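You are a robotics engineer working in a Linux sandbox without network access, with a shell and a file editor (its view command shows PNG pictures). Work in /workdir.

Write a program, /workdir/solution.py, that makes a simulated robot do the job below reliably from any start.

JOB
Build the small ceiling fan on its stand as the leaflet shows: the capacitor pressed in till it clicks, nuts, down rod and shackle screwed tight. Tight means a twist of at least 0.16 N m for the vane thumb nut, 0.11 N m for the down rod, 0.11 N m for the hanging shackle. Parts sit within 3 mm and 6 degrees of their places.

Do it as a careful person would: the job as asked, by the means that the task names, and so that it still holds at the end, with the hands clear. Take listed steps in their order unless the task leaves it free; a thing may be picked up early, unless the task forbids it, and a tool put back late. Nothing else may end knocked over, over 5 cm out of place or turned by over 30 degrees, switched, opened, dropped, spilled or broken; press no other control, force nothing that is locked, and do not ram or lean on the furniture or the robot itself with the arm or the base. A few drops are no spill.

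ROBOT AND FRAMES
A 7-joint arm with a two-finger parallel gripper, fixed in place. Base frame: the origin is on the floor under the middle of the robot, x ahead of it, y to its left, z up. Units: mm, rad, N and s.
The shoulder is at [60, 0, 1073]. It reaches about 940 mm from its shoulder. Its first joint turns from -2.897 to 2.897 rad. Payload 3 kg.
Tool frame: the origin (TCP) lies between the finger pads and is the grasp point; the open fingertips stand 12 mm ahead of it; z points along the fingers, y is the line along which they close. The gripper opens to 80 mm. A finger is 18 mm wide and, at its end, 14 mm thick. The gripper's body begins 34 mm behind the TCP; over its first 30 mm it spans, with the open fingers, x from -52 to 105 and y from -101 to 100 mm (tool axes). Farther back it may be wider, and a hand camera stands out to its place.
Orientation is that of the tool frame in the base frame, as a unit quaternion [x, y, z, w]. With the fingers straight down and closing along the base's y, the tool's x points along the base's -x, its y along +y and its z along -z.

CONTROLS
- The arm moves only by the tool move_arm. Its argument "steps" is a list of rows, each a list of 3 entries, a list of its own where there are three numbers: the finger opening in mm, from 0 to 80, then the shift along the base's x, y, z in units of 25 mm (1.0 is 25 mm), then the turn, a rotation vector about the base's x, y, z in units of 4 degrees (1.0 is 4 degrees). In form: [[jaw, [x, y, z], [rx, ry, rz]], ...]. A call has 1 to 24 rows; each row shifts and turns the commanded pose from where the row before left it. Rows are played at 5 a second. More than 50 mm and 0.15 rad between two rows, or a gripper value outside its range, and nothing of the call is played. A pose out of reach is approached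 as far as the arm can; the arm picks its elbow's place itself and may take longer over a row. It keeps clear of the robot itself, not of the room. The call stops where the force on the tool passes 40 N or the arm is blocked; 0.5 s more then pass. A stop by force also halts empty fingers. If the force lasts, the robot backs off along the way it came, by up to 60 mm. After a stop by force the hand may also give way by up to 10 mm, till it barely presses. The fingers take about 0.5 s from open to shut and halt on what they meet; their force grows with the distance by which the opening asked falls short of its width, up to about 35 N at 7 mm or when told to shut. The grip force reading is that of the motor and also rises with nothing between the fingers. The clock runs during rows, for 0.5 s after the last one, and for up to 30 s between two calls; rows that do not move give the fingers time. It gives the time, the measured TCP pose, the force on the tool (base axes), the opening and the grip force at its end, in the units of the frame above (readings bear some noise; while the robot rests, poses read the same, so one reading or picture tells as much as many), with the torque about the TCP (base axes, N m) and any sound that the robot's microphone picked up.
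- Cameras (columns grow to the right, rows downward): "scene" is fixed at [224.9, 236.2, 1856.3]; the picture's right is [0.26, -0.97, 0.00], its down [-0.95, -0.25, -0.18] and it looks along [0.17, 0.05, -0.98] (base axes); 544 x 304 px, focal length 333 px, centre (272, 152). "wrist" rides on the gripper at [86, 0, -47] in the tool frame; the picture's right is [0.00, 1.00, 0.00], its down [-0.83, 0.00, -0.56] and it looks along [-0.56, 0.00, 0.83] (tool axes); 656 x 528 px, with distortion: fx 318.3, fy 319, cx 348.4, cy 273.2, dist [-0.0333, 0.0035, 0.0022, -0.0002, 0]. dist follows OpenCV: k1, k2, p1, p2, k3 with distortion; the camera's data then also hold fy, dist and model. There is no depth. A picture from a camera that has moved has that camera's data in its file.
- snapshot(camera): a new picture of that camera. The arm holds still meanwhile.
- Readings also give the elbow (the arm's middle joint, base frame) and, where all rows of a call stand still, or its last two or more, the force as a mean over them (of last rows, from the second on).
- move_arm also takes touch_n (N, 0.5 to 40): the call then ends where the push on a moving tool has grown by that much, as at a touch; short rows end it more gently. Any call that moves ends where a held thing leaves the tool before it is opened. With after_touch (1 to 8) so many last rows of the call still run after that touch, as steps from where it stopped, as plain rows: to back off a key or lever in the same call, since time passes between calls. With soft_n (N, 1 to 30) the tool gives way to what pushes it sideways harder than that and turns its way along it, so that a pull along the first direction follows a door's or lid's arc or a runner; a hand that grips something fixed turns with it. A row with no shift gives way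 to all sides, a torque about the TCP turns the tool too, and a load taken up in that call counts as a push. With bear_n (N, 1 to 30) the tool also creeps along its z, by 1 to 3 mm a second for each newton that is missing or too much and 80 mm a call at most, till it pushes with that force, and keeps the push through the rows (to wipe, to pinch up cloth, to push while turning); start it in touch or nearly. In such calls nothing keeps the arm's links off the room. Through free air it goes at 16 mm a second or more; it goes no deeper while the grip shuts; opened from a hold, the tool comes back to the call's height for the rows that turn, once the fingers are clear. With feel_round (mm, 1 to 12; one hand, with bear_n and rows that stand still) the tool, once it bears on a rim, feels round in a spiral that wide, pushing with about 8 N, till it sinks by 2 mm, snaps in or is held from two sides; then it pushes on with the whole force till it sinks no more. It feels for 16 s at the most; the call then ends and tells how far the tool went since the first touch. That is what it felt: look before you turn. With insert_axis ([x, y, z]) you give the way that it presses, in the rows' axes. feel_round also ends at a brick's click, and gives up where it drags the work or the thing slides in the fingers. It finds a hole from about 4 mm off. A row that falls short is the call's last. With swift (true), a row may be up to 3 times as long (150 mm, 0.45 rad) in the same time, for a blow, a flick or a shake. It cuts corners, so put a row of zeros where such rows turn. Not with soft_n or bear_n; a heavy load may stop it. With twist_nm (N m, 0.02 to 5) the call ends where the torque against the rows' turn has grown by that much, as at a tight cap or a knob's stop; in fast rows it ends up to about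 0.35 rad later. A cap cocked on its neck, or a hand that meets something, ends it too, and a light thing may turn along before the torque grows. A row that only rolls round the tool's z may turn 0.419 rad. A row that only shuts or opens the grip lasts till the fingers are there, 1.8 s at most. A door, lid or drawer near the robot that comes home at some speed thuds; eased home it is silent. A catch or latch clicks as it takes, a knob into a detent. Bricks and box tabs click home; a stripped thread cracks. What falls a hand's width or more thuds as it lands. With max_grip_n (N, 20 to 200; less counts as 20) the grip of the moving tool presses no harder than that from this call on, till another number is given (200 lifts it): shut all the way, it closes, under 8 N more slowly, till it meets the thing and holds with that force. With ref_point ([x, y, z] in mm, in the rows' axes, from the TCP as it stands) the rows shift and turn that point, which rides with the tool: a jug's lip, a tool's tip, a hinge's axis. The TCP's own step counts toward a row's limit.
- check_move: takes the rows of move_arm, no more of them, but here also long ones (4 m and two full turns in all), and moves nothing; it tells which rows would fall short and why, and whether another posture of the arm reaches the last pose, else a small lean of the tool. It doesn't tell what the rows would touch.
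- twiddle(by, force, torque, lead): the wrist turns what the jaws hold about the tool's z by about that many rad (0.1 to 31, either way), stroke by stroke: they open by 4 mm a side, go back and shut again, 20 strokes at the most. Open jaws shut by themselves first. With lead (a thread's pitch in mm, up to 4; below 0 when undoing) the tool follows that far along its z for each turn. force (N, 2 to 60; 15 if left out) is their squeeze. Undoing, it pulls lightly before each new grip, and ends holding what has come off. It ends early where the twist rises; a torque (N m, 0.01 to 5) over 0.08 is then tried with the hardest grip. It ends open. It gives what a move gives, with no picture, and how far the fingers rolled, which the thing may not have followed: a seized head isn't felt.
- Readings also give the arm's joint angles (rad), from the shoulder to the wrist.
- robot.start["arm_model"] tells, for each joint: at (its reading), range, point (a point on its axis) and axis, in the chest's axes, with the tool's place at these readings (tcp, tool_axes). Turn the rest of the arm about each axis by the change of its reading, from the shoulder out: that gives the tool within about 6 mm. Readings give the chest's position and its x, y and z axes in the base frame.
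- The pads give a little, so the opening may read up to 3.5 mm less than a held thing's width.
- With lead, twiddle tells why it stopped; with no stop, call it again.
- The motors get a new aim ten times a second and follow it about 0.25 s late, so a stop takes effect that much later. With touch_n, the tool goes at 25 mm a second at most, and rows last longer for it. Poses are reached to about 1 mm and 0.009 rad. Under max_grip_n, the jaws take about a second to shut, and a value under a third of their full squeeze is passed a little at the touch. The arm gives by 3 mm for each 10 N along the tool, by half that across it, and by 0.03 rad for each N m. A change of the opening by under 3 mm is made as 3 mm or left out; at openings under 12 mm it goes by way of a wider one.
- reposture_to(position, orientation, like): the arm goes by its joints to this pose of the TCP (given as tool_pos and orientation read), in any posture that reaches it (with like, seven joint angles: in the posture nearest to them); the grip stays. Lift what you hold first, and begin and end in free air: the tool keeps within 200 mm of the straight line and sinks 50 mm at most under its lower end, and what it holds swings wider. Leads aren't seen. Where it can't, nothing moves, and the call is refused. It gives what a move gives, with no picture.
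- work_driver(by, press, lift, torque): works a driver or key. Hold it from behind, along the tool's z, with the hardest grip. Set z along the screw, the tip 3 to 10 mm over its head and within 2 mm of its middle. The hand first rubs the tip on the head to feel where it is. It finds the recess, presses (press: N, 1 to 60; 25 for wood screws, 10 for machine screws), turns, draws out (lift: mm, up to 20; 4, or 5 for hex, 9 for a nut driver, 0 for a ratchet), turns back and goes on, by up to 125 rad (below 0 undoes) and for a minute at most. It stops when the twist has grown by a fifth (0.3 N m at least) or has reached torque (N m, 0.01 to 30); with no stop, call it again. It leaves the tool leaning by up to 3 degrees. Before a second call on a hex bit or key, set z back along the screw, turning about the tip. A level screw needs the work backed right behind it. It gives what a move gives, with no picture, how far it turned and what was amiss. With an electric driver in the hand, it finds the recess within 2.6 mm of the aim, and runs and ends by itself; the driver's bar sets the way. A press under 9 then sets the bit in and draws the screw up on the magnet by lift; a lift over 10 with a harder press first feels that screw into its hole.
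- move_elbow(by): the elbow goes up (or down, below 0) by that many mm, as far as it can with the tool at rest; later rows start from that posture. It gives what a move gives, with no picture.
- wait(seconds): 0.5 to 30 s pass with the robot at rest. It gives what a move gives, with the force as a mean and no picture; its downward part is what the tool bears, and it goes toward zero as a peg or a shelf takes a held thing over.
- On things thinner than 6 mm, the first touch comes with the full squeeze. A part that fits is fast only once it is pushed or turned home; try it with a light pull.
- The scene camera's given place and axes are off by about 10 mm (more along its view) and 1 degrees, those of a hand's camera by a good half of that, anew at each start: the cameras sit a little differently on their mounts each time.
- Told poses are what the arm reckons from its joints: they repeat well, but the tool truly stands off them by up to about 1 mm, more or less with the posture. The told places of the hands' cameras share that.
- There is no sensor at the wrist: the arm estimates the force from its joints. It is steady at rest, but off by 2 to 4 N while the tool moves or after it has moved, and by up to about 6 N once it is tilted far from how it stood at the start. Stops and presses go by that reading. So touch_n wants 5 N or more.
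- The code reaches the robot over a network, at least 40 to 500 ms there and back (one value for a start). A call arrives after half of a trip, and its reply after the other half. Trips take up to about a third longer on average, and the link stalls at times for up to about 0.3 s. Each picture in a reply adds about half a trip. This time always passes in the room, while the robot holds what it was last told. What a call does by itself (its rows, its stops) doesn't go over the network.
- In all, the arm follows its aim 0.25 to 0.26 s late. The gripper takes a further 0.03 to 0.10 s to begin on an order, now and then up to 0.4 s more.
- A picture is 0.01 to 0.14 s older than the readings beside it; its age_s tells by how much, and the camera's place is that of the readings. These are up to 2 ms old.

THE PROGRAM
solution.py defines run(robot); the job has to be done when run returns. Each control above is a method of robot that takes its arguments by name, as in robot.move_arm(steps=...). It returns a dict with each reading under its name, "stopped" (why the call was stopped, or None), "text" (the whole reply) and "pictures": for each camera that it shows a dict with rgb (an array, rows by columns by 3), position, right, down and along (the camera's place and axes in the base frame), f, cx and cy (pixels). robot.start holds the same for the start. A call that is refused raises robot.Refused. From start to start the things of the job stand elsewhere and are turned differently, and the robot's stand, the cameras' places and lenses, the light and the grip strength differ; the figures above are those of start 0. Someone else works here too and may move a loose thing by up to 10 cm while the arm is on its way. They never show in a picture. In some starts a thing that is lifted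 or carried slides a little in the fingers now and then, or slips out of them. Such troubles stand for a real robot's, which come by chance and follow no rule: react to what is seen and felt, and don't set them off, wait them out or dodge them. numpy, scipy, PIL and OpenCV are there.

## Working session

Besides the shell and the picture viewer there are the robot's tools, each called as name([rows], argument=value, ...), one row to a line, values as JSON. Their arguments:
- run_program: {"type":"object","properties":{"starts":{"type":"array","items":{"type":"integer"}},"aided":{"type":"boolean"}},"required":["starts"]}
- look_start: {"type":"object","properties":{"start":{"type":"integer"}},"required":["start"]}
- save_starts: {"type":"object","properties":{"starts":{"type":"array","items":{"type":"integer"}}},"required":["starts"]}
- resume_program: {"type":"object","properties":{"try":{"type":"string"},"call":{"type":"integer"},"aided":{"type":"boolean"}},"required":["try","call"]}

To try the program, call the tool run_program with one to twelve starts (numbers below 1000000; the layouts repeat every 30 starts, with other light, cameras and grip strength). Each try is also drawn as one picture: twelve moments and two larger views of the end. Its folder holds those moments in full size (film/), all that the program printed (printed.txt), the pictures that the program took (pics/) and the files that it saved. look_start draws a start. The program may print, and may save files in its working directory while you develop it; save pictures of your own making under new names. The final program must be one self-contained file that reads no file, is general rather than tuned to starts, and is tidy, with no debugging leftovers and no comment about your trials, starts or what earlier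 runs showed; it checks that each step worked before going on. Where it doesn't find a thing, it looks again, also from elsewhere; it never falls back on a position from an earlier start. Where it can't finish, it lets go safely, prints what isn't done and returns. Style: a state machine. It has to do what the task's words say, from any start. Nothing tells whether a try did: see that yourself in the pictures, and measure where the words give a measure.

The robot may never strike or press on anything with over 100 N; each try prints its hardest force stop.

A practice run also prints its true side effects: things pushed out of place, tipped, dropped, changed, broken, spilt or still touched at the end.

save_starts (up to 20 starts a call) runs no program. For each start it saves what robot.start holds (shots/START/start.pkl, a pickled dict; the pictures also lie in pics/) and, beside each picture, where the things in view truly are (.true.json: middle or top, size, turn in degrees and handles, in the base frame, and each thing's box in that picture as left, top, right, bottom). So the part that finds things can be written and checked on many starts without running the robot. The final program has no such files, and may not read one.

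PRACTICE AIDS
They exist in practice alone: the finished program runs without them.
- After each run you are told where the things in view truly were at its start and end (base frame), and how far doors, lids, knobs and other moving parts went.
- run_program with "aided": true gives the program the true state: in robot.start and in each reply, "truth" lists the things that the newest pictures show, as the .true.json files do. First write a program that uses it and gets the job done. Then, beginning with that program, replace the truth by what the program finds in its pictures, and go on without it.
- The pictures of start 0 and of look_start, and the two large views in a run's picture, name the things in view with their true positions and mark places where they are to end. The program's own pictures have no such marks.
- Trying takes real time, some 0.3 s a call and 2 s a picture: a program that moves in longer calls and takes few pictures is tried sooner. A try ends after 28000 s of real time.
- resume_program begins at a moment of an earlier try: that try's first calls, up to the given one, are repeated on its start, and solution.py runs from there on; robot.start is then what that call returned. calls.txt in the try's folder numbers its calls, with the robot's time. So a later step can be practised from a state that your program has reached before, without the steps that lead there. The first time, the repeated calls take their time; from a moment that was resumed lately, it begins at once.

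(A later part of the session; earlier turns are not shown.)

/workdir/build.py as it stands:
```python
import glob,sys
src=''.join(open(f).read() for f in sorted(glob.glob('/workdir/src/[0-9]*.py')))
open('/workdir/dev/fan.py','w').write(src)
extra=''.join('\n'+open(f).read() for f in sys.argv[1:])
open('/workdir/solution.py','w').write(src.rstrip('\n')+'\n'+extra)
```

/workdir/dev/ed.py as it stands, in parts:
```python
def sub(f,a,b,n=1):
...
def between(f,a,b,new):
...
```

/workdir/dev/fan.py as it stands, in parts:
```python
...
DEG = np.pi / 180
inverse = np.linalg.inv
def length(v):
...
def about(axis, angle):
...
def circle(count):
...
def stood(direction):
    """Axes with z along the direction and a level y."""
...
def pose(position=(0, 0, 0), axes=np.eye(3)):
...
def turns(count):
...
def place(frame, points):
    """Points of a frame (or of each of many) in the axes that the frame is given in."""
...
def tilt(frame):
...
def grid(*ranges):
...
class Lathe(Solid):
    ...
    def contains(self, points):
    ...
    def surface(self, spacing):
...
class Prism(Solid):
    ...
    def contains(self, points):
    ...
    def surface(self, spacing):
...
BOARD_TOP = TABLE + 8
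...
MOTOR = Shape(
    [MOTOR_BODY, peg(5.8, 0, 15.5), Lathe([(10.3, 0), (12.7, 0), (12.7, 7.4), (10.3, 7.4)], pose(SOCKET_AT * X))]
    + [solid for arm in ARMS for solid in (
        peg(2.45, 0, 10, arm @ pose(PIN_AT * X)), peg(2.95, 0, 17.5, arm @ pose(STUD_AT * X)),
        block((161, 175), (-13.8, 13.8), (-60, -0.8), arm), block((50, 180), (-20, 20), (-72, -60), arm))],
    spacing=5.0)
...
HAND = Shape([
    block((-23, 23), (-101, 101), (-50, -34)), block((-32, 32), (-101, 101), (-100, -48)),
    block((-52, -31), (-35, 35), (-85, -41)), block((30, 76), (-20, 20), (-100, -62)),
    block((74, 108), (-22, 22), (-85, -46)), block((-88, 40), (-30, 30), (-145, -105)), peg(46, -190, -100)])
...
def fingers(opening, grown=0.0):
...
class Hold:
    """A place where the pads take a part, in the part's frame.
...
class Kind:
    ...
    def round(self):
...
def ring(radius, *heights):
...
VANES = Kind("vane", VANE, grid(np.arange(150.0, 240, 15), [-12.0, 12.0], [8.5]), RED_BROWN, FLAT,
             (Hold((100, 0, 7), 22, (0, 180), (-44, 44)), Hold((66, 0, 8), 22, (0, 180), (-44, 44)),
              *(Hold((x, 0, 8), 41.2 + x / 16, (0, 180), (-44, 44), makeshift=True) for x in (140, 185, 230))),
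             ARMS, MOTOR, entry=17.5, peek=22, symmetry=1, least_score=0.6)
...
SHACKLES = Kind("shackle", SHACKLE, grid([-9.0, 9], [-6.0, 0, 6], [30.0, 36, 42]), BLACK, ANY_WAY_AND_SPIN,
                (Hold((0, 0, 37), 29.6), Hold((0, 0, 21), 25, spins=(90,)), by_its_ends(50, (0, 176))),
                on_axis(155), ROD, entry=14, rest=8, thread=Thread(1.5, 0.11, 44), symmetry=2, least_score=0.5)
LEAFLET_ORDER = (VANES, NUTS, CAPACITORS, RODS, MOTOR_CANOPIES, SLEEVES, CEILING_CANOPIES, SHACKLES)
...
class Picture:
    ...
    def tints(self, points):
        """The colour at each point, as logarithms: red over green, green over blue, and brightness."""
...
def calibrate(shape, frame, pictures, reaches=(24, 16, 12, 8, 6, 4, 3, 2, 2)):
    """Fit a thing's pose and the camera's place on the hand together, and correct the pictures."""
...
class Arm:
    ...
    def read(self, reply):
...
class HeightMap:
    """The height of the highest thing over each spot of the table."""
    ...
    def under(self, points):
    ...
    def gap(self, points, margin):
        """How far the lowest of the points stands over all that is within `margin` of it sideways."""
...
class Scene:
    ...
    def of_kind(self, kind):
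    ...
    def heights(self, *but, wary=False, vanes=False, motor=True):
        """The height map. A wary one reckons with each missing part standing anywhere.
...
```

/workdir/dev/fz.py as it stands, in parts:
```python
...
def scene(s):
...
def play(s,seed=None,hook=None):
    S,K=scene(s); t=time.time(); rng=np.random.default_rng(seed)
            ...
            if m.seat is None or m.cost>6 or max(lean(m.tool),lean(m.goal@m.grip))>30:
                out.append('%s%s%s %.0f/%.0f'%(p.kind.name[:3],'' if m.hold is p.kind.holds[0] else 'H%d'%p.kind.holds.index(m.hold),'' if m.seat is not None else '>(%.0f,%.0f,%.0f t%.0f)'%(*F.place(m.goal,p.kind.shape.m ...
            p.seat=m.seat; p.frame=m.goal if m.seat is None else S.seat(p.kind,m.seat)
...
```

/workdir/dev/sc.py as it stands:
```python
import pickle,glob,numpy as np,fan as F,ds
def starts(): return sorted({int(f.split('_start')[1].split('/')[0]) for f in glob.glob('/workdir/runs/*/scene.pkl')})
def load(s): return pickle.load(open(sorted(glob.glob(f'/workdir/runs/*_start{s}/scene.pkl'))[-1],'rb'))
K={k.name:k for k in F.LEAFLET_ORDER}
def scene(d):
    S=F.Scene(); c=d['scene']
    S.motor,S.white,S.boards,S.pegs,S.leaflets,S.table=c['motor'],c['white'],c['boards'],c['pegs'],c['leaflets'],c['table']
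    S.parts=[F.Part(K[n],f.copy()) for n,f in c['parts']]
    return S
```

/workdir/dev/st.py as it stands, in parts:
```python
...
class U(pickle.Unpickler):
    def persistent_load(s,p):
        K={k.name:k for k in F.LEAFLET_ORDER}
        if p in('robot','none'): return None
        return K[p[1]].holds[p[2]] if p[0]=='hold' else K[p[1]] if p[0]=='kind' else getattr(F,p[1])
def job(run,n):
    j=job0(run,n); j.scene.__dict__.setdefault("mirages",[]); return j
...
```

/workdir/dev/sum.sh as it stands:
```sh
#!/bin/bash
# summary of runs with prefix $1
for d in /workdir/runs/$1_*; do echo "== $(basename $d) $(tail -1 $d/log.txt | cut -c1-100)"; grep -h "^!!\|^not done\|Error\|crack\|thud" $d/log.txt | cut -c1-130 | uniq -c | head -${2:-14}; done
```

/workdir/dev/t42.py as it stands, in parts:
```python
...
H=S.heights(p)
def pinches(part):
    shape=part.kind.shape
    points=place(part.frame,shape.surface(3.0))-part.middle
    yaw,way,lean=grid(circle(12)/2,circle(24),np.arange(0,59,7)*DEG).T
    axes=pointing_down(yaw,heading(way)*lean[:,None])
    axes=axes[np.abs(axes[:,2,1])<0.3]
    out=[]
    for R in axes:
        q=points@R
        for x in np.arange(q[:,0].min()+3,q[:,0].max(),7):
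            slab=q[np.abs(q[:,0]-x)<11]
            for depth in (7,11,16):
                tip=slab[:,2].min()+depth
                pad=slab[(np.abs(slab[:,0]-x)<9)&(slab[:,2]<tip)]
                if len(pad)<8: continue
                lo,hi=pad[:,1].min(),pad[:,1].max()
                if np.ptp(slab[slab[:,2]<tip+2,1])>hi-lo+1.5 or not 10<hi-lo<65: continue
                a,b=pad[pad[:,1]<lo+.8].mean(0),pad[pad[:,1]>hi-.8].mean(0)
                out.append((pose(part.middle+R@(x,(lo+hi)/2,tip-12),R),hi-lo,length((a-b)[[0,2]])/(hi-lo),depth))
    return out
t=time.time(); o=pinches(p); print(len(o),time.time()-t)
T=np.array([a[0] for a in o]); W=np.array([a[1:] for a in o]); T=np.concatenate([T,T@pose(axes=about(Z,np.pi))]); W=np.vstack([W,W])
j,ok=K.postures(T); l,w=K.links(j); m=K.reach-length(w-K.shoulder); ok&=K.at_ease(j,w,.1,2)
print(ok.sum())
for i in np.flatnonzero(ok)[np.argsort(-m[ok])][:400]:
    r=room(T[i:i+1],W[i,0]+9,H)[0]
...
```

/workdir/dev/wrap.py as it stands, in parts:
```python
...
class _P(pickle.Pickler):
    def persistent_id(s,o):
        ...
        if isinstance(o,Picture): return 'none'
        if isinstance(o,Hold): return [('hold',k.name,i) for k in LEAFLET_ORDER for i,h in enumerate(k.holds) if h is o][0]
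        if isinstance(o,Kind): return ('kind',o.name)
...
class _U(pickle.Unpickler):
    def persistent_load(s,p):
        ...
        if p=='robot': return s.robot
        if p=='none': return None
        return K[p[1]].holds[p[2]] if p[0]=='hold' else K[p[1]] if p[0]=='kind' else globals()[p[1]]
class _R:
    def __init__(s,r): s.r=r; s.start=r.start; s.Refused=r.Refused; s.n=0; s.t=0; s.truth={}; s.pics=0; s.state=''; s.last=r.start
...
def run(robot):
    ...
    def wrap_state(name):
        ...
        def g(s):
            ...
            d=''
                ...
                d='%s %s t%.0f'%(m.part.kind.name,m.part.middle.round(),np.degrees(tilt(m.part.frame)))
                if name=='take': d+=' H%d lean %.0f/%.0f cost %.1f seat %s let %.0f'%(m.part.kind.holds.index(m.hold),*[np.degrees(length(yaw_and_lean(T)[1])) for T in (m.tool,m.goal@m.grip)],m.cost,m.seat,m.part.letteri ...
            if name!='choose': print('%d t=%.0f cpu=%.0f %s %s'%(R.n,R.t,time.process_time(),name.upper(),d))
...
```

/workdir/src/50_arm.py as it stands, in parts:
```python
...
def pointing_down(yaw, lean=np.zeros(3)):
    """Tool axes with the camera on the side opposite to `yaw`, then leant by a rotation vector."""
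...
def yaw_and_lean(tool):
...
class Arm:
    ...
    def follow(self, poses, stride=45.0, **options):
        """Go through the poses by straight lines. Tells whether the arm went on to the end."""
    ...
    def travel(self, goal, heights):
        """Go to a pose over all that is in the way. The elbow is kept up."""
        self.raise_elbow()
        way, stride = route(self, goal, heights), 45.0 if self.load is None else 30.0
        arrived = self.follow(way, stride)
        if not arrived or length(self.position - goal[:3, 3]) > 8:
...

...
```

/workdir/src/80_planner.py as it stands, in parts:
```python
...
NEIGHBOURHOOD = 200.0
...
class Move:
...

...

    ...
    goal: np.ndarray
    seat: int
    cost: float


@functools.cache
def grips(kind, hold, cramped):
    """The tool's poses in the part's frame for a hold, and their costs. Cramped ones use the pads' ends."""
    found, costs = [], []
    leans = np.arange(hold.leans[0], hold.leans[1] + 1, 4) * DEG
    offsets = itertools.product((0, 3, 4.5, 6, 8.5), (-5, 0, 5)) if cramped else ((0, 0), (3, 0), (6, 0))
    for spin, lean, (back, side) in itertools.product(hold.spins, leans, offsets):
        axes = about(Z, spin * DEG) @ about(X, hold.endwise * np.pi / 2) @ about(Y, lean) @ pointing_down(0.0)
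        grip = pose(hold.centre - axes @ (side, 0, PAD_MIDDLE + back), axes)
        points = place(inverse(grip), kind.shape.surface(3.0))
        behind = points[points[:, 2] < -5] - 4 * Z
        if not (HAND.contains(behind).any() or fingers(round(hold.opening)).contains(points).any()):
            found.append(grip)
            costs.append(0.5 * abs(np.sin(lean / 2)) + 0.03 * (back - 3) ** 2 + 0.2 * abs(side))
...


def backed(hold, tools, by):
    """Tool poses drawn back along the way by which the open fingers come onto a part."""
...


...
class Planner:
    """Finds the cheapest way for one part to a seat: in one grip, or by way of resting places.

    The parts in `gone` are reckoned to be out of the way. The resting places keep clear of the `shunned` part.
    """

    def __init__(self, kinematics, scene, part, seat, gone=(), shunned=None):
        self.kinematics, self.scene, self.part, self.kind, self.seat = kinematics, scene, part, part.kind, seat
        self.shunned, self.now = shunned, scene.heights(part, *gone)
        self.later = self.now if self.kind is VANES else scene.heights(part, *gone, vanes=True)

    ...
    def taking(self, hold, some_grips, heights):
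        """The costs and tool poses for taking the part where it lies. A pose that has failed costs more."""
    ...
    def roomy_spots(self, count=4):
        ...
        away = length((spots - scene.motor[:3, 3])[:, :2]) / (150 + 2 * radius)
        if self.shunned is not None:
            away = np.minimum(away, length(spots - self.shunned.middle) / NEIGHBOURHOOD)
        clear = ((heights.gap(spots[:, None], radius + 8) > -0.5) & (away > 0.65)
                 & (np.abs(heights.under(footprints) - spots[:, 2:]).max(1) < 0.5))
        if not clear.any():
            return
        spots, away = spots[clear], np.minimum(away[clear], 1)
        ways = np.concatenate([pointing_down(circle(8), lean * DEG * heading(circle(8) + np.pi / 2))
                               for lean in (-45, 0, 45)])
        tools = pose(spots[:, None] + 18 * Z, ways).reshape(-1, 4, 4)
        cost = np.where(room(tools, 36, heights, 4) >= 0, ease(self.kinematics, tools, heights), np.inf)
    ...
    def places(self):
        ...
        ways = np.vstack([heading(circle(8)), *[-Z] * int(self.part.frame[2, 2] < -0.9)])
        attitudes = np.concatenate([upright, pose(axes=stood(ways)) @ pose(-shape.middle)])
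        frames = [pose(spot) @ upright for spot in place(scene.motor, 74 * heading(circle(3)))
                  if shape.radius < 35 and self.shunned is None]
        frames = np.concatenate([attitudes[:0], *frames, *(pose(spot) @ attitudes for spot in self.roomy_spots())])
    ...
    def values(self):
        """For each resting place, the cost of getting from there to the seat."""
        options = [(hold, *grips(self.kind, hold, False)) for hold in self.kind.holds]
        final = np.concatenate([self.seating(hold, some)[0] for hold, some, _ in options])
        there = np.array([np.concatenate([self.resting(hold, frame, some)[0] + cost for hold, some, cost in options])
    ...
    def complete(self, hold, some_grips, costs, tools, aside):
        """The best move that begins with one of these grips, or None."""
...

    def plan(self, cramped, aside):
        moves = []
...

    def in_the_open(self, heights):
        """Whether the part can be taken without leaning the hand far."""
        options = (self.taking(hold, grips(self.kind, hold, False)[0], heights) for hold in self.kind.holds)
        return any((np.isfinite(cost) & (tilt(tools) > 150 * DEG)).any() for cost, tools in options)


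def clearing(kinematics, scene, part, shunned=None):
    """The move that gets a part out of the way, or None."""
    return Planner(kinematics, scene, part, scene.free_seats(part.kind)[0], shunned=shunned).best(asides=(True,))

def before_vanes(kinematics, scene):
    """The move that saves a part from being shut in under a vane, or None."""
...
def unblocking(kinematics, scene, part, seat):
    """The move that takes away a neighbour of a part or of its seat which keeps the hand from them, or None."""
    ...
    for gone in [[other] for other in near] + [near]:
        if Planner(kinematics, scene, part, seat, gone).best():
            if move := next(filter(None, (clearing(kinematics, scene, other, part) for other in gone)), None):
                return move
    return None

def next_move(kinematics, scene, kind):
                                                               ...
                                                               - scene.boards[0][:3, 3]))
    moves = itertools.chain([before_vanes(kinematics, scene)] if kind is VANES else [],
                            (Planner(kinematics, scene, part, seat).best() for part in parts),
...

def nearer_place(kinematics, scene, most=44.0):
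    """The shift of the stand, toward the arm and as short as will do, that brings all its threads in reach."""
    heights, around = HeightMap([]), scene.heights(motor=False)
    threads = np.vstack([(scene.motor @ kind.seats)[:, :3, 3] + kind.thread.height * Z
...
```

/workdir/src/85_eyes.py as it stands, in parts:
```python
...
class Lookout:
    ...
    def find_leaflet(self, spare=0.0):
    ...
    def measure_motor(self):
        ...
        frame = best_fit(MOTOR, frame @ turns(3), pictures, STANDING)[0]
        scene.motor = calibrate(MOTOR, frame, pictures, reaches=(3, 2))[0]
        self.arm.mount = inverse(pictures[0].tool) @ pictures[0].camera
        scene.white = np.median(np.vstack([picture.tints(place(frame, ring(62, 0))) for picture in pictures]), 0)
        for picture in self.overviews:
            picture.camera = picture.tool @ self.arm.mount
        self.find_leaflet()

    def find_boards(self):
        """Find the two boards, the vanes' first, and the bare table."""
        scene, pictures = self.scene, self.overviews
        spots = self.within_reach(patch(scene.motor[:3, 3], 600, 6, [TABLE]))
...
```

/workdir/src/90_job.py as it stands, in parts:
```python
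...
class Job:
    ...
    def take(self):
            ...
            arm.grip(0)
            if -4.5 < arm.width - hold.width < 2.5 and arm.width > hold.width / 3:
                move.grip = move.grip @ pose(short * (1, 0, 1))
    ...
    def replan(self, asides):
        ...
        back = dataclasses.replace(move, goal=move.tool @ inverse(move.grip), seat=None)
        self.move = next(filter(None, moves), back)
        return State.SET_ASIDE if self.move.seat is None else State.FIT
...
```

```bash
cd /workdir/dev; cat > e1.py <<'EOF'
from ed import *
# calibration
sub('85_eyes.py','''        scene.motor = calibrate(MOTOR, frame, pictures, reaches=(3, 2))[0]
        self.arm.mount = inverse(pictures[0].tool) @ pictures[0].camera
        scene.white = np.median(np.vstack([picture.tints(place(frame, ring(62, 0))) for picture in pictures]), 0)
        for picture in self.overviews:
            picture.camera = picture.tool @ self.arm.mount
        self.find_leaflet()
''','''        for picture in self.overviews:
            picture.camera = picture.tool @ inverse(pictures[0].tool) @ pictures[0].camera
        scene.motor = calibrate(MOTOR, frame, pictures + self.overviews, reaches=(12, 8, 6, 4, 3, 2, 2))[0]
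        self.arm.mount = inverse(pictures[0].tool) @ pictures[0].camera
        scene.white = np.median(np.vstack([picture.tints(place(frame, ring(62, 0))) for picture in pictures]), 0)
        self.find_leaflet()
''')
sub('50_arm.py','''        """Go to a pose over all that is in the way. The elbow is kept up."""''','''        """Go to a pose over all that is in the way, and come to rest there. The elbow is kept up."""''')
sub('50_arm.py','arrived = self.follow(way, stride)','arrived = self.follow([*way, goal, goal], stride)')
# reserved room
sub('80_planner.py','''    seat: int
    cost: float

''','''    seat: int
    cost: float

    def swept(self):
        """Points of the hand at both ends of the move, and of the part at its goal."""
        hand = np.vstack([HAND.surface(12.0), fingers(round(self.hold.opening)).surface(3.5)])
        return np.vstack([place(self.tool, hand), place(self.goal @ self.grip, hand),
                          place(self.goal, self.part.kind.shape.surface(4.0))])


def enclosed(shape, grip, opening):
    """Whether the hand can take up that grip on the shape without touching it."""
    points = place(inverse(grip), shape.surface(3.0))
    return not (HAND.contains(points[points[:, 2] < -5] - 4 * Z).any() or fingers(round(opening)).contains(points).any())

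''')
sub('80_planner.py','''        points = place(inverse(grip), kind.shape.surface(3.0))
        behind = points[points[:, 2] < -5] - 4 * Z
        if not (HAND.contains(behind).any() or fingers(round(hold.opening)).contains(points).any()):
''','''        if enclosed(kind.shape, grip, hold.opening):
''')
sub('80_planner.py','''def backed(hold''','''def pinches(part):
    """Grips on whatever sticks out of a part as it lies, where the pads meet it about face to face.

    Gives a makeshift hold for each width, with its grips and their costs.
    """
    shape, found = part.kind.shape, {}
    yaw, slope, lean = grid(circle(12) / 2, np.array([-0.24, 0, 0.24]), np.arange(-56, 57, 7) * DEG).T
    for axes in part.frame[:3, :3].T @ about(Z, yaw) @ about(X, slope) @ about(Y, lean) @ pointing_down(0.0):
        for side, depth in itertools.product((-12, -6, 0, 6, 12), (11, 16)):
            points = (shape.surface(3.0) - shape.middle) @ axes - side * X
            points = points[np.abs(points[:, 0]) < 9]
            tip = points[:, 2].min(initial=np.inf) + depth
            pad = points[points[:, 2] < tip]
            low, high = pad[:, 1].min(initial=0), pad[:, 1].max(initial=0)
            if 10 < high - low < 65 and np.ptp(points[points[:, 2] < tip + 2, 1]) < high - low + 1.5:
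                touches = pad[pad[:, 1] < pad[:, 1].min() + 0.8].mean(0), pad[pad[:, 1] > pad[:, 1].max() - 0.8].mean(0)
                skew, width = length((touches[1] - touches[0])[::2]) / (high - low), 2 * np.ceil((high - low) / 2)
                grip = pose(shape.middle + axes @ (side, (low + high) / 2, tip - 12), axes)
                if skew < 0.2 and enclosed(shape, grip, width + 7):
                    cost = 15 * skew + (16 - depth) / 5 + length(grip[:3, 3] - shape.middle) / 8
                    found.setdefault(width, []).extend((grip @ twin, cost) for twin in turns(2))
    return [(Hold((0, 0, 0), width, makeshift=True), *map(np.array, zip(*some))) for width, some in found.items()]


def backed(hold''')
sub('80_planner.py','''    The parts in `gone` are reckoned to be out of the way. The resting places keep clear of the `shunned` part.
''','''    The parts in `gone` are reckoned to be out of the way. The resting places leave room for the `waiting` move.
''')
sub('80_planner.py','gone=(), shunned=None):','gone=(), waiting=None):')
sub('80_planner.py','self.shunned, self.now = shunned,','self.waiting, self.now = waiting,')
sub('80_planner.py','''        if self.shunned is not None:
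            away = np.minimum(away, length(spots - self.shunned.middle) / NEIGHBOURHOOD)
        clear = ((heights.gap(spots[:, None], radius + 8) > -0.5) & (away > 0.65)
                 & (np.abs(heights.under(footprints) - spots[:, 2:]).max(1) < 0.5))
''','''        clear = ((heights.gap(spots[:, None], radius + 8) > -0.5) & (away > 0.65)
                 & (np.abs(heights.under(footprints) - spots[:, 2:]).max(1) < 0.5))
        if self.waiting is not None:
            swept = self.waiting.swept()
            low = HeightMap([swept[swept[:, 2] < BOARD_TOP + 2 * self.kind.shape.radius + 12]])
            clear &= low.gap(spots[:, None], radius + 26) > -0.5
            away = np.minimum(away, length(spots - self.waiting.part.middle) / NEIGHBOURHOOD)
''')
sub('80_planner.py','shape.radius < 35 and self.shunned is None]','shape.radius < 35 and self.waiting is None]')
sub('80_planner.py','''        attitudes = np.concatenate([upright, pose(axes=stood(ways)) @ pose(-shape.middle)])
''','''        as_it_lies = about(Z, circle(8)) @ self.part.frame[:3, :3]
        attitudes = np.concatenate([upright, pose(axes=np.concatenate([stood(ways), as_it_lies[:8 * self.pinched]])) @ pose(-shape.middle)])
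''') if 0 else None
between('80_planner.py','    def plan(self, cramped, aside):','    def in_the_open','''    def plan(self, options, aside):
        """The best move among the options, each of them a hold, its grips and their costs; or None."""
        moves = []
        for hold, some, cost in options:
            first, tools = self.taking(hold, some, self.now)
            live = np.isfinite(first)
            if live.any():
                moves.append(self.complete(hold, some[live], (cost + first)[live], tools[live], aside))
        return min(filter(None, moves), key=lambda move: move.cost, default=None)

    def options(self, cramped):
        return [(hold, *grips(self.kind, hold, cramped)) for hold in self.kind.holds]

    def best(self, asides=(False, True)):
        """The move to make, or None if the part cannot be taken by one of its holds."""
        return first_of(self.plan(self.options(cramped), aside) for cramped in (False, True) for aside in asides)

''')
sub('80_planner.py','''        options = [(hold, *grips(self.kind, hold, False)) for hold in self.kind.holds]
        final''','''        options = self.options(False)
        final''')
sub('80_planner.py','''        options = (self.taking(hold, grips(self.kind, hold, False)[0], heights) for hold in self.kind.holds)
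        return any((np.isfinite(cost) & (tilt(tools) > 150 * DEG)).any() for cost, tools in options)
''','''        takings = (self.taking(hold, some, heights) for hold, some, _ in self.options(False))
        return any((np.isfinite(cost) & (tilt(tools) > 150 * DEG)).any() for cost, tools in takings)
''')
sub('80_planner.py','''def clearing(kinematics, scene, part, shunned=None):''','''def first_of(moves):
    return next(filter(None, moves), None)


def clearing(kinematics, scene, part, waiting=None):''')
sub('80_planner.py','shunned=shunned).best','waiting=waiting).best')
sub('80_planner.py','''        if Planner(kinematics, scene, part, seat, gone).best():
            if move := next(filter(None, (clearing(kinematics, scene, other, part) for other in gone)), None):
                return move
''','''        waiting = Planner(kinematics, scene, part, seat, gone).best()
        if waiting and (move := first_of(clearing(kinematics, scene, other, waiting) for other in gone)):
            return move
''')
between('80_planner.py','    moves = itertools.chain([before_vanes','\n\ndef nearer_place','''    planners = [Planner(kinematics, scene, part, seat) for part in parts]
    return first_of(itertools.chain([before_vanes(kinematics, scene)] if kind is VANES else [],
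                                    (planner.best() for planner in planners),
                                    (unblocking(kinematics, scene, part, seat) for part in parts),
                                    (planner.plan(pinches(planner.part), aside=True) for planner in planners)))
''')
sub('90_job.py','''            if -4.5 < arm.width - hold.width < 2.5 and arm.width > hold.width / 3:''','''            if max(hold.width / 3, 0 if hold.makeshift else hold.width - 4.5) < arm.width < hold.width + 2.5:''')
sub('90_job.py','self.move = next(filter(None, moves), back)','self.move = first_of(moves) or back')
EOF
python e1.py; cd ..; python build.py dev/wrap.py; cd dev
cat > t43.py <<'EOF'
from st import *
import time
J=job('023_start33',470); S=J.scene; K=J.kinematics; p=S.of_kind(SHACKLES)[0]
t=time.time(); o=pinches(p); print([(h.width,len(g)) for h,g,c in o],time.time()-t)
P=Planner(K,S,p,0)
for h,g,c in o:
    f,T=P.taking(h,g,P.now); print(h.width,np.isfinite(f).sum(),(f+c).min())
print(time.time()-t)
m=P.plan(o,True); print(time.time()-t)
if m: print(m.hold,m.cost,m.grip.round(2),np.degrees(yaw_and_lean(m.tool)[1]),m.goal.round(2),np.degrees(yaw_and_lean(m.goal@m.grip)[1]))
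print(p.frame.round(2))
EOF
OMP_NUM_THREADS=1 python t43.py
```

```text
[(np.float64(32.0), 446), (np.float64(34.0), 352), (np.float64(36.0), 354), (np.float64(30.0), 8), (np.float64(26.0), 34), (np.float64(12.0), 6), (np.float64(14.0), 12), (np.float64(24.0), 28), (np.float64(38.0), 116), (np.float64(40.0), 134), (np.float64(16.0), 2), (np.float64(28.0), 6), (np.float64(44.0), 144), (np.float64(42.0), 104), (np.float64(22.0), 4), (np.float64(46.0), 302), (np.float64(48.0), 200), (np.float64(50.0), 88), (np.float64(52.0), 404), (np.float64(54.0), 406), (np.float64(58.0), 368), (np.float64(56.0), 400), (np.float64(60.0), 20), (np.float64(18.0), 2)] 1.3301711082458496
32.0 7 9.703178346800678
34.0 12 7.437698966022587
36.0 12 7.521309857027406
30.0 0 inf
26.0 3 9.244065119276433
12.0 2 10.974238669043451
14.0 6 10.005036400051612
24.0 1 10.671737830962446
38.0 8 7.616358767630662
40.0 6 8.901780671904833
16.0 0 inf
28.0 0 inf
44.0 1 8.262338740817754
42.0 2 7.039445856716996
22.0 0 inf
46.0 6 7.2665318427860575
48.0 1 7.092898487704671
50.0 0 inf
52.0 0 inf
54.0 0 inf
58.0 0 inf
56.0 0 inf
60.0 0 inf
18.0 0 inf
1.6647107601165771
4.18137001991272
Hold(centre=(0, 0, 0), width=np.float64(36.0), spins=(0,), leans=(-180, 176), wall=False, endwise=False, makeshift=True) 14.40678708992928 [[  0.61   0.35   0.71 -16.35]
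 [  0.06  -0.92   0.4   -4.3 ]
 [  0.79  -0.2   -0.58  45.57]
 [  0.     0.     0.     1.  ]] [-12.63 -28.25   0.  ] [[   1.     -0.      0.    614.15]
 [  -0.      1.      0.   -486.92]
 [  -0.      0.      1.    748.3 ]
 [   0.      0.      0.      1.  ]] [ 26.64 -47.63   0.  ]
[[  -0.21    0.14   -0.97  751.71]
 [   0.12   -0.98   -0.16 -568.4 ]
 [  -0.97   -0.15    0.19  751.48]
 [   0.      0.      0.      1.  ]]
```

```bash
cd /workdir/dev; python - <<'EOF'
s=open('wrap.py').read()
s=s.replace("return [('hold',k.name,i) for k in LEAFLET_ORDER for i,h in enumerate(k.holds) if h is o][0]","return ([('hold',k.name,i) for k in LEAFLET_ORDER for i,h in enumerate(k.holds) if h is o]+[('pinch',float(o.width))])[0]")
s=s.replace("        if p=='none': return None\n","        if p=='none': return None\n        if p[0]=='pinch': return Hold((0,0,0),p[1],makeshift=True)\n")
s=s.replace("m.part.kind.holds.index(m.hold)","(m.part.kind.holds+(m.hold,)).index(m.hold)")
open('wrap.py','w').write(s)
s=open('st.py').read()
s=s.replace("        if p in('robot','none'): return None\n","        if p in('robot','none'): return None\n        if p[0]=='pinch': return Hold((0,0,0),p[1],makeshift=True)\n")
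open('st.py','w').write(s)
s=open('fz.py').read()
s=s.replace("p.kind.holds.index(m.hold)","(p.kind.holds+(m.hold,)).index(m.hold)")
open('fz.py','w').write(s)
EOF
cd ..; python build.py dev/wrap.py; cd dev; export OMP_NUM_THREADS=1; python bases.py; (timeout 550 python fz.py 0 > f0.txt & timeout 550 python fz.py 1 > f1.txt; wait); cut -c1-260 f0.txt f1.txt
```

```text
[0, 1, 2, 3, 4, 5, 6, 7, 8, 11, 12, 13, 14, 15, 16, 17, 18, 19, 20, 21, 23, 24, 25, 27, 28] [267, 385, 243, 227, 288, 273, 370, 221, 318, 298, 233, 373, 184, 331, 341, 216, 337, 374, 267, 208, 316, 180, 173, 256, 331]
0 None 11s shift 0 | mot>(774,-30,774 t0) 4/4 | thu>(586,183,761 t90) 12/42 | thu 50/40 | cap>(586,183,758 t90) 26/26 | cap 46/44 | sha>(674,96,761 t90) 20/2 | sha 42/48
2 None 10s shift 0 | thu>(621,428,819 t0) 4/4 | vanH1 0/0 | mot>(497,246,774 t0) 12/12 | thu 32/32 | cap>(341,640,758 t90) 10/10 | cap>(516,354,830 t0) 42/48
4 None 8s shift 0 | sle>(231,688,763 t0) 0/0 | cap>(337,547,758 t90) 14/14 | cap 46/44 | cei 16/36 | sha 38/52
6 None 9s shift 0 | mot>(555,262,774 t0) 8/8 | thu 28/28 | cap>(371,665,758 t90) 2/2 | cap>(597,415,830 t0) 34/56 | sha>(763,170,761 t90) 2/2 | sha 42/48
8 None 5s shift 0 | dow>(673,97,833 t0) 12/12 | cei 12/40 | sha 42/48
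12 None 5s shift 0 | thu 12/52 | cap>(528,339,830 t0) 42/48
14 None 7s shift 33 | cap>(704,159,750 t90) 2/2 | cap>(420,555,830 t0) 38/52 | sha>(654,159,753 t90) 7/14 | sha 42/48
16 None 7s shift 44 | cap>(630,228,758 t90) 2/2 | cap>(603,436,830 t0) 42/48 | sha>(754,244,761 t90) 2/2 | sha 42/48
18 None 7s shift 0 | thu>(591,325,761 t90) 18/18 | thu 46/44 | cap>(483,-573,750 t90) 14/14 | cap 42/48 | shaH2>(494,-309,761 t90) 16/14 | sha 42/48
20 None 5s shift 0 | cap>(223,702,758 t90) 2/2 | cap 42/48 | sle 34/56 | cei 16/36 | sha 42/48
23 None 12s shift 0 | thu>(497,440,819 t0) 16/16 | thu>(374,402,819 t0) 12/12 | vanH1 8/8 | dow>(649,457,825 t0) 0/0 | capH1>(774,32,750 t90) 0/0 | cap 38/52 | shaH2>(674,165,761 t90) 22/22 | sha 42/48
25 None 5s shift 0 | thu 31/16 | cap>(532,60,758 t90) 42/42 | cap 46/44 | sha 34/56
28 None 5s shift 44 | cap>(638,201,758 t90) 10/10 | cap>(630,438,830 t0) 42/48 | sha 34/56
1 None 6s shift 0 | cap>(231,594,758 t90) 26/26 | cap 46/44 | sha 34/56
3 None 9s shift 0 | cap>(484,-342,758 t90) 6/6 | cap 46/44 | shaH3>(614,-487,773 t0) 31/54
5 None 9s shift 33 | dow>(509,314,825 t0) 20/20 | cap>(662,239,758 t90) 6/6 | cap>(596,440,830 t0) 34/56 | sha 42/48
7 None 4s shift 0 | capH1>(533,199,758 t90) 15/30 | cap 46/44 | sha 46/44
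11 None 7s shift 33 | mot>(539,266,774 t0) 12/12 | thu 32/32 | cap>(604,432,830 t0) 34/56 | sha 50/40
13 None 6s shift 0 | cap>(660,81,758 t90) 14/14 | cap>(634,374,830 t0) 46/44 | cei 12/40 | sha 38/52
15 None 10s shift 0 | thu 38/20 | mot>(507,224,774 t0) 16/16 | cei>(343,630,772 t0) 19/36 | cap>(657,79,758 t90) 22/22 | cap>(500,375,830 t0) 46/44 | sha 42/48
17 None 9s shift 0 | thu>(600,341,819 t0) 4/4 | vanH1 16/16 | cap>(505,255,830 t0) 34/56 | sle 18/40 | cei 11/40 | sha>(778,-12,761 t90) 6/6 | sha 34/56
19 None 6s shift 0 | thu 44/4 | cap>(589,120,758 t90) 2/2 | cap>(606,348,830 t0) 46/44 | sha 46/44
21 None 6s shift 33 | thu 24/24 | mot>(365,442,774 t0) 12/12 | thu 32/32 | cap>(232,563,758 t90) 14/14 | cap 46/44 | sha 42/48
24 None 8s shift 0 | dow>(828,-146,825 t0) 12/12 | thu 19/36 | cap>(312,438,758 t90) 10/10 | cap 46/44 | sha>(781,60,761 t90) 6/6 | sha 38/52
27 None 5s shift 0 | cap>(573,160,758 t90) 6/6 | cap 46/44 | sha 50/40
```

run_program(starts=[63,66,39,40,52,56])

```text
start 63: the program ran to its end; ended at 2286 s after 659 calls; force stops 0; side effects: none; picture: runs/024_start63/film.png
truly, at the start (base frame, mm): fan motor middle [631.0, -120.0, 785.0], turned -92.0 degrees; fan vane middle [573.0, 282.0, 766.0], turned 3.0 degrees; fan vane middle [578.0, 197.0, 766.0], turned 3.0 degrees; fan vane middle [582.0, 112.0, 766.0], turned 3.0 degrees; motor canopy middle [658.0, -423.0, 782.0], turned -88.0 degrees; rod sleeve middle [621.0, -529.0, 763.0], turned 166.0 degrees; ceiling canopy middle [514.0, -561.0, 772.0], turned 94.0 degrees; vane thumb nut middle [464.0, -344.0, 755.0], turned 59.0 degrees; vane thumb nut middle [549.0, -338.0, 755.0], turned -88.0 degrees; vane thumb nut middle [624.0, -337.0, 755.0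], turned 147.0 degrees; capacitor middle [522.0, -407.0, 758.0], turned -130.0 degrees; down rod middle [674.0, -520.0, 832.0], turned -88.0 degrees; hanging shackle middle [728.0, -572.0, 757.0], turned -83.0 degrees
truly, at the end (base frame, mm): fan motor middle [631.0, -120.0, 785.0], turned -92.0 degrees; fan vane middle [748.0, 8.0, 818.0], turned 58.0 degrees; fan vane middle [514.0, -115.0, 818.0], turned 178.0 degrees; fan vane middle [737.0, -258.0, 818.0], turned -63.0 degrees; motor canopy middle [667.0, -121.0, 846.0], turned -69.0 degrees; rod sleeve middle [668.0, -122.0, 895.0], turned -169.0 degrees; ceiling canopy middle [667.0, -121.0, 934.0], turned 108.0 degrees; vane thumb nut middle [708.0, -57.0, 825.0], turned 94.0 degrees; vane thumb nut middle [591.0, -118.0, 825.0], turned -72.0 degrees; vane thumb nut middle [702.0, -189.0, 825.0], turned 67.0 degrees; down rod middle [667.0, -121.0, 897.0], turned -33.0 degrees; hanging shackle middle [667.0, -121.0, 992.0], turned 118.0 degrees
END setbacks 4 calls 659 cpu 134 MB 333 done 12

start 66: the program ran to its end; ended at 2085 s after 589 calls; force stops 0; side effects: none; picture: runs/024_start66/film.png
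truly, at the start (base frame, mm): fan motor middle [554.0, 461.0, 785.0], turned -47.0 degrees; fan vane middle [222.0, 701.0, 766.0], turned 48.0 degrees; fan vane middle [286.0, 645.0, 766.0], turned 48.0 degrees; fan vane middle [349.0, 588.0, 766.0], turned 48.0 degrees; motor canopy middle [792.0, 245.0, 782.0], turned -48.0 degrees; rod sleeve middle [682.0, 183.0, 763.0], turned 75.0 degrees; ceiling canopy middle [702.0, 89.0, 772.0], turned -130.0 degrees; vane thumb nut middle [609.0, 197.0, 755.0], turned -48.0 degrees; vane thumb nut middle [731.0, 204.0, 755.0], turned 146.0 degrees; vane thumb nut middle [807.0, 379.0, 747.0], turned 73.0 degrees; capacitor middle [799.0, 77.0, 758.0], turned 105.0 degrees; down rod middle [867.0, 182.0, 832.0], turned -48.0 degrees; hanging shackle middle [786.0, 140.0, 761.0], turned -50.0 degrees
truly, at the end (base frame, mm): fan motor middle [553.0, 461.0, 785.0], turned -47.0 degrees; fan vane middle [545.0, 635.0, 818.0], turned 103.0 degrees; fan vane middle [468.0, 381.0, 818.0], turned -137.0 degrees; fan vane middle [725.0, 442.0, 818.0], turned -17.0 degrees; motor canopy middle [579.0, 486.0, 846.0], turned 31.0 degrees; rod sleeve middle [580.0, 486.0, 895.0], turned 112.0 degrees; ceiling canopy middle [579.0, 485.0, 934.0], turned -140.0 degrees; vane thumb nut middle [652.0, 464.0, 825.0], turned -3.0 degrees; vane thumb nut middle [524.0, 434.0, 825.0], turned -138.0 degrees; vane thumb nut middle [562.0, 560.0, 825.0], turned -64.0 degrees; down rod middle [579.0, 486.0, 897.0], turned 27.0 degrees; hanging shackle middle [579.0, 486.0, 992.0], turned -166.0 degrees
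END setbacks 2 calls 589 cpu 109 MB 337 done 12

start 39: the program ran to its end; ended at 3357 s after 1031 calls; force stops 0; side effects: fan capacitor on the floor; picture: runs/024_start39/film.png
truly, at the start (base frame, mm): fan motor middle [560.0, 539.0, 785.0], turned -46.0 degrees; fan vane middle [190.0, 750.0, 766.0], turned 46.0 degrees; fan vane middle [252.0, 691.0, 766.0], turned 46.0 degrees; fan vane middle [313.0, 632.0, 766.0], turned 46.0 degrees; motor canopy middle [771.0, 285.0, 782.0], turned -59.0 degrees; rod sleeve middle [682.0, 205.0, 763.0], turned 136.0 degrees; ceiling canopy middle [724.0, 100.0, 772.0], turned -137.0 degrees; vane thumb nut middle [549.0, 265.0, 749.0], turned 121.0 degrees; vane thumb nut middle [566.0, 201.0, 751.0], turned 156.0 degrees; vane thumb nut middle [692.0, 363.0, 755.0], turned -16.0 degrees; capacitor middle [622.0, 213.0, 758.0], turned 174.0 degrees; down rod middle [834.0, 231.0, 832.0], turned -47.0 degrees; hanging shackle middle [879.0, 209.0, 759.0], turned -147.0 degrees; parts board middle [714.0, 236.0, 750.0], turned -47.0 degrees
truly, at the end (base frame, mm): fan motor middle [536.0, 515.0, 785.0], turned -46.0 degrees; fan vane middle [527.0, 689.0, 818.0], turned 103.0 degrees; fan vane middle [451.0, 434.0, 818.0], turned -136.0 degrees; fan vane middle [709.0, 497.0, 818.0], turned -16.0 degrees; motor canopy middle [771.0, 285.0, 782.0], turned -59.0 degrees; rod sleeve middle [683.0, 205.0, 763.0], turned 136.0 degrees; ceiling canopy middle [724.0, 100.0, 772.0], turned -137.0 degrees; vane thumb nut middle [507.0, 487.0, 825.0], turned 178.0 degrees; vane thumb nut middle [544.0, 614.0, 825.0], turned -26.0 degrees; vane thumb nut middle [635.0, 519.0, 825.0],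 turned 44.0 degrees; down rod middle [834.0, 231.0, 832.0], turned -47.0 degrees; hanging shackle middle [879.0, 209.0, 759.0], turned -147.0 degrees
truly, parts that move: cream welcome box right inner wall turns from 90 (shut) to 0 (open) degrees: 0 at the start, 0 to 0 on the way, 0 at the end; cream welcome box right wall top turns from 90 (shut) to 0 (open) degrees: 0 at the start, 0 to 0 on the way, 0 at the end; cream welcome box right front ear turns from 90 (shut) to 0 (open) degrees: -0 at the start, -0 to -0 on the way, -0 at the end; cream welcome box right outer wall turns from 90 (shut) to 0 (open) degrees: 0 at the start, 0 to 0 on the way, 0 at the end
END setbacks 29 calls 1031 cpu 324 MB 348 done 6

start 40: the program ran to its end; ended at 2578 s after 802 calls; force stops 0; side effects: none; picture: runs/024_start40/film.png
truly, at the start (base frame, mm): fan motor middle [467.0, 367.0, 785.0], turned -42.0 degrees; fan vane middle [130.0, 608.0, 766.0], turned 48.0 degrees; fan vane middle [194.0, 551.0, 766.0], turned 48.0 degrees; fan vane middle [258.0, 495.0, 766.0], turned 48.0 degrees; motor canopy middle [682.0, 154.0, 782.0], turned -45.0 degrees; rod sleeve middle [812.0, 52.0, 754.0], turned 56.0 degrees; ceiling canopy middle [618.0, -58.0, 772.0], turned 174.0 degrees; vane thumb nut middle [463.0, 82.0, 749.0], turned 146.0 degrees; vane thumb nut middle [612.0, 122.0, 755.0], turned 122.0 degrees; vane thumb nut middle [639.0, 228.0, 755.0], turned -13.0 degrees; capacitor middle [494.0, 18.0, 750.0], turned -4.0 degrees; down rod middle [759.0, 95.0, 832.0], turned -45.0 degrees; hanging shackle middle [610.0, 59.0, 761.0], turned 108.0 degrees; parts board middle [192.0, 549.0, 750.0], turned -42.0 degrees; shower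 cap pack middle [45.0, 660.0, 749.0], turned -51.0 degrees; sewing kit middle [130.0, 745.0, 748.0], turned -40.0 degrees
truly, at the end (base frame, mm): fan motor middle [465.0, 367.0, 785.0], turned -42.0 degrees; fan vane middle [444.0, 539.0, 818.0], turned 108.0 degrees; fan vane middle [387.0, 281.0, 818.0], turned -132.0 degrees; fan vane middle [639.0, 361.0, 818.0], turned -12.0 degrees; motor canopy middle [490.0, 393.0, 846.0], turned -1.0 degrees; rod sleeve middle [490.0, 393.0, 895.0], turned 32.0 degrees; ceiling canopy middle [490.0, 393.0, 934.0], turned -140.0 degrees; vane thumb nut middle [467.0, 466.0, 825.0], turned 19.0 degrees; vane thumb nut middle [439.0, 337.0, 825.0], turned -41.0 degrees; vane thumb nut middle [564.0, 377.0, 825.0], turned -29.0 degrees; down rod middle [490.0, 394.0, 897.0], turned -1.0 degrees; hanging shackle middle [490.0, 394.0, 992.0], turned -177.0 degrees
truly, parts that move: cream welcome box right inner wall turns from 90 (shut) to 0 (open) degrees: 0 at the start, 0 to 0 on the way, 0 at the end; cream welcome box right outer wall turns from 90 (shut) to 0 (open) degrees: 0 at the start, 0 to 0 on the way, 0 at the end; cream welcome box right wall top turns from 90 (shut) to 0 (open) degrees: 0 at the start, 0 to 0 on the way, 0 at the end; cream welcome box right back ear turns from 90 (shut) to 0 (open) degrees: 0 at the start, 0 to 0 on the way, 0 at the end
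END setbacks 0 calls 802 cpu 135 MB 332 done 12

start 52: the program ran to its end; ended at 1889 s after 528 calls; force stops 0; side effects: none; picture: runs/024_start52/film.png
truly, at the start (base frame, mm): fan motor middle [605.0, 441.0, 785.0], turned -44.0 degrees; fan vane middle [248.0, 657.0, 766.0], turned 46.0 degrees; fan vane middle [308.0, 598.0, 766.0], turned 46.0 degrees; fan vane middle [369.0, 538.0, 766.0], turned 46.0 degrees; motor canopy middle [769.0, 147.0, 782.0], turned 38.0 degrees; rod sleeve middle [738.0, 66.0, 763.0], turned -137.0 degrees; ceiling canopy middle [795.0, -52.0, 767.0], turned -176.0 degrees; vane thumb nut middle [684.0, 44.0, 755.0], turned 90.0 degrees; vane thumb nut middle [650.0, 176.0, 755.0], turned -45.0 degrees; vane thumb nut middle [728.0, 281.0, 755.0], turned -135.0 degrees; capacitor middle [633.0, 101.0, 758.0], turned 174.0 degrees; down rod middle [866.0, 130.0, 832.0], turned -45.0 degrees; hanging shackle middle [865.0, 183.0, 761.0], turned 31.0 degrees; parts board middle [306.0, 595.0, 750.0], turned -44.0 degrees
truly, at the end (base frame, mm): fan motor middle [605.0, 440.0, 785.0], turned -44.0 degrees; fan vane middle [590.0, 614.0, 818.0], turned 106.0 degrees; fan vane middle [523.0, 357.0, 818.0], turned -135.0 degrees; fan vane middle [778.0, 428.0, 818.0], turned -15.0 degrees; motor canopy middle [630.0, 466.0, 846.0], turned 79.0 degrees; rod sleeve middle [630.0, 466.0, 895.0], turned -74.0 degrees; ceiling canopy middle [630.0, 467.0, 934.0], turned -56.0 degrees; vane thumb nut middle [610.0, 540.0, 825.0], turned -115.0 degrees; vane thumb nut middle [577.0, 412.0, 825.0], turned 28.0 degrees; vane thumb nut middle [704.0, 447.0, 825.0], turned -81.0 degrees; down rod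 middle [630.0, 466.0, 897.0], turned -3.0 degrees; hanging shackle middle [630.0, 466.0, 992.0], turned -179.0 degrees
truly, parts that move: cream welcome box right inner wall turns from 90 (shut) to 0 (open) degrees: 0 at the start, 0 to 0 on the way, 0 at the end
END setbacks 0 calls 528 cpu 97 MB 334 done 12

start 56: the program ran to its end; ended at 2362 s after 783 calls; force stops 0; side effects: none; picture: runs/024_start56/film.png
truly, at the start (base frame, mm): fan motor middle [589.0, 490.0, 785.0], turned -45.0 degrees; fan vane middle [242.0, 727.0, 766.0], turned 45.0 degrees; fan vane middle [302.0, 666.0, 766.0], turned 45.0 degrees; fan vane middle [362.0, 606.0, 766.0], turned 45.0 degrees; motor canopy middle [736.0, 286.0, 782.0], turned -95.0 degrees; rod sleeve middle [715.0, 173.0, 763.0], turned 120.0 degrees; ceiling canopy middle [810.0, 110.0, 772.0], turned 91.0 degrees; vane thumb nut middle [628.0, 146.0, 755.0], turned -132.0 degrees; vane thumb nut middle [656.0, 191.0, 755.0], turned -2.0 degrees; vane thumb nut middle [803.0, 378.0, 747.0], turned 102.0 degrees; capacitor middle [672.0, 129.0, 758.0], turned -65.0 degrees; down rod middle [865.0, 201.0, 832.0], turned -45.0 degrees; hanging shackle middle [600.0, 219.0, 761.0], turned 151.0 degrees; parts board middle [300.0, 664.0, 750.0], turned -45.0 degrees
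truly, at the end (base frame, mm): fan motor middle [563.0, 479.0, 785.0], turned -47.0 degrees; fan vane middle [555.0, 653.0, 818.0], turned 103.0 degrees; fan vane middle [477.0, 399.0, 818.0], turned -137.0 degrees; fan vane middle [736.0, 460.0, 818.0], turned -17.0 degrees; motor canopy middle [590.0, 503.0, 846.0], turned -73.0 degrees; rod sleeve middle [590.0, 504.0, 895.0], turned 152.0 degrees; ceiling canopy middle [589.0, 504.0, 934.0], turned -150.0 degrees; vane thumb nut middle [534.0, 452.0, 825.0], turned -55.0 degrees; vane thumb nut middle [663.0, 481.0, 825.0], turned 132.0 degrees; vane thumb nut middle [573.0, 578.0, 825.0], turned -23.0 degrees; down rod middle [590.0, 504.0, 897.0], turned 10.0 degrees; hanging shackle middle [590.0, 504.0, 992.0], turned -167.0 degrees
truly, parts that move: cream welcome box right inner wall turns from 90 (shut) to 0 (open) degrees: 0 at the start, 0 to 0 on the way, 0 at the end
END setbacks 22 calls 783 cpu 132 MB 344 done 12
```

```bash
cd /workdir; dev/sum.sh 024 20; grep -n "TAKE capac" runs/024_start39/log.txt
```

```text
== 024_start39 END setbacks 29 calls 1031 cpu 324 MB 348 done 6
      1 !! fit: the part has slipped out of the fingers
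      1 !! the thumb nut has slid in the fingers
      1 !! the capacitor is not where it was
      1 !! set_aside: the part has slipped out of the fingers
      1     .416 move  p [583.7 315.2 879.9] F [0.1 0.5 0.2] T0.01 w 10.1 j3 0.61 j7 -1.43 heard: thud, thud, thud, thud
      5 !! no capacitor can be taken
      1 not done: 1 x capacitor
      1 not done: 1 x down rod
      1 not done: 1 x motor canopy
      1 not done: 1 x sleeve
      1 not done: 1 x ceiling canopy
      1 not done: 1 x shackle
== 024_start40 END setbacks 0 calls 802 cpu 135 MB 332 done 12
== 024_start52 END setbacks 0 calls 528 cpu 97 MB 334 done 12
== 024_start56 END setbacks 22 calls 783 cpu 132 MB 344 done 12
     22 !! the thumb nut is not where it was
== 024_start63 END setbacks 4 calls 659 cpu 134 MB 333 done 12
      1 !! fit: the part has slipped out of the fingers
      1 !! take: the part has slipped out of the fingers
      1 !! the vane is not where it was
      1 !! the down rod did not go on
== 024_start66 END setbacks 2 calls 589 cpu 109 MB 337 done 12
      2 !! the thumb nut is not where it was
      1     .451 move  p [580.1 485.  978.6] F [ 0.  -2.   2.1] T-0.11 w 41.0 j3 0.45 j7 -0.71 heard: thud
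108:358 t=1300 cpu=82 TAKE capacitor [620. 213. 758.] t90 H0 lean 2/2 cost 14.0 seat None let 29
114:378 t=1344 cpu=86 TAKE capacitor [591. 257. 758.] t90 H0 lean 38/52 cost 8.2 seat None let 61
120:404 t=1418 cpu=97 TAKE capacitor [631. 210. 758.] t90 H0 lean 42/48 cost 9.0 seat None let 115
```

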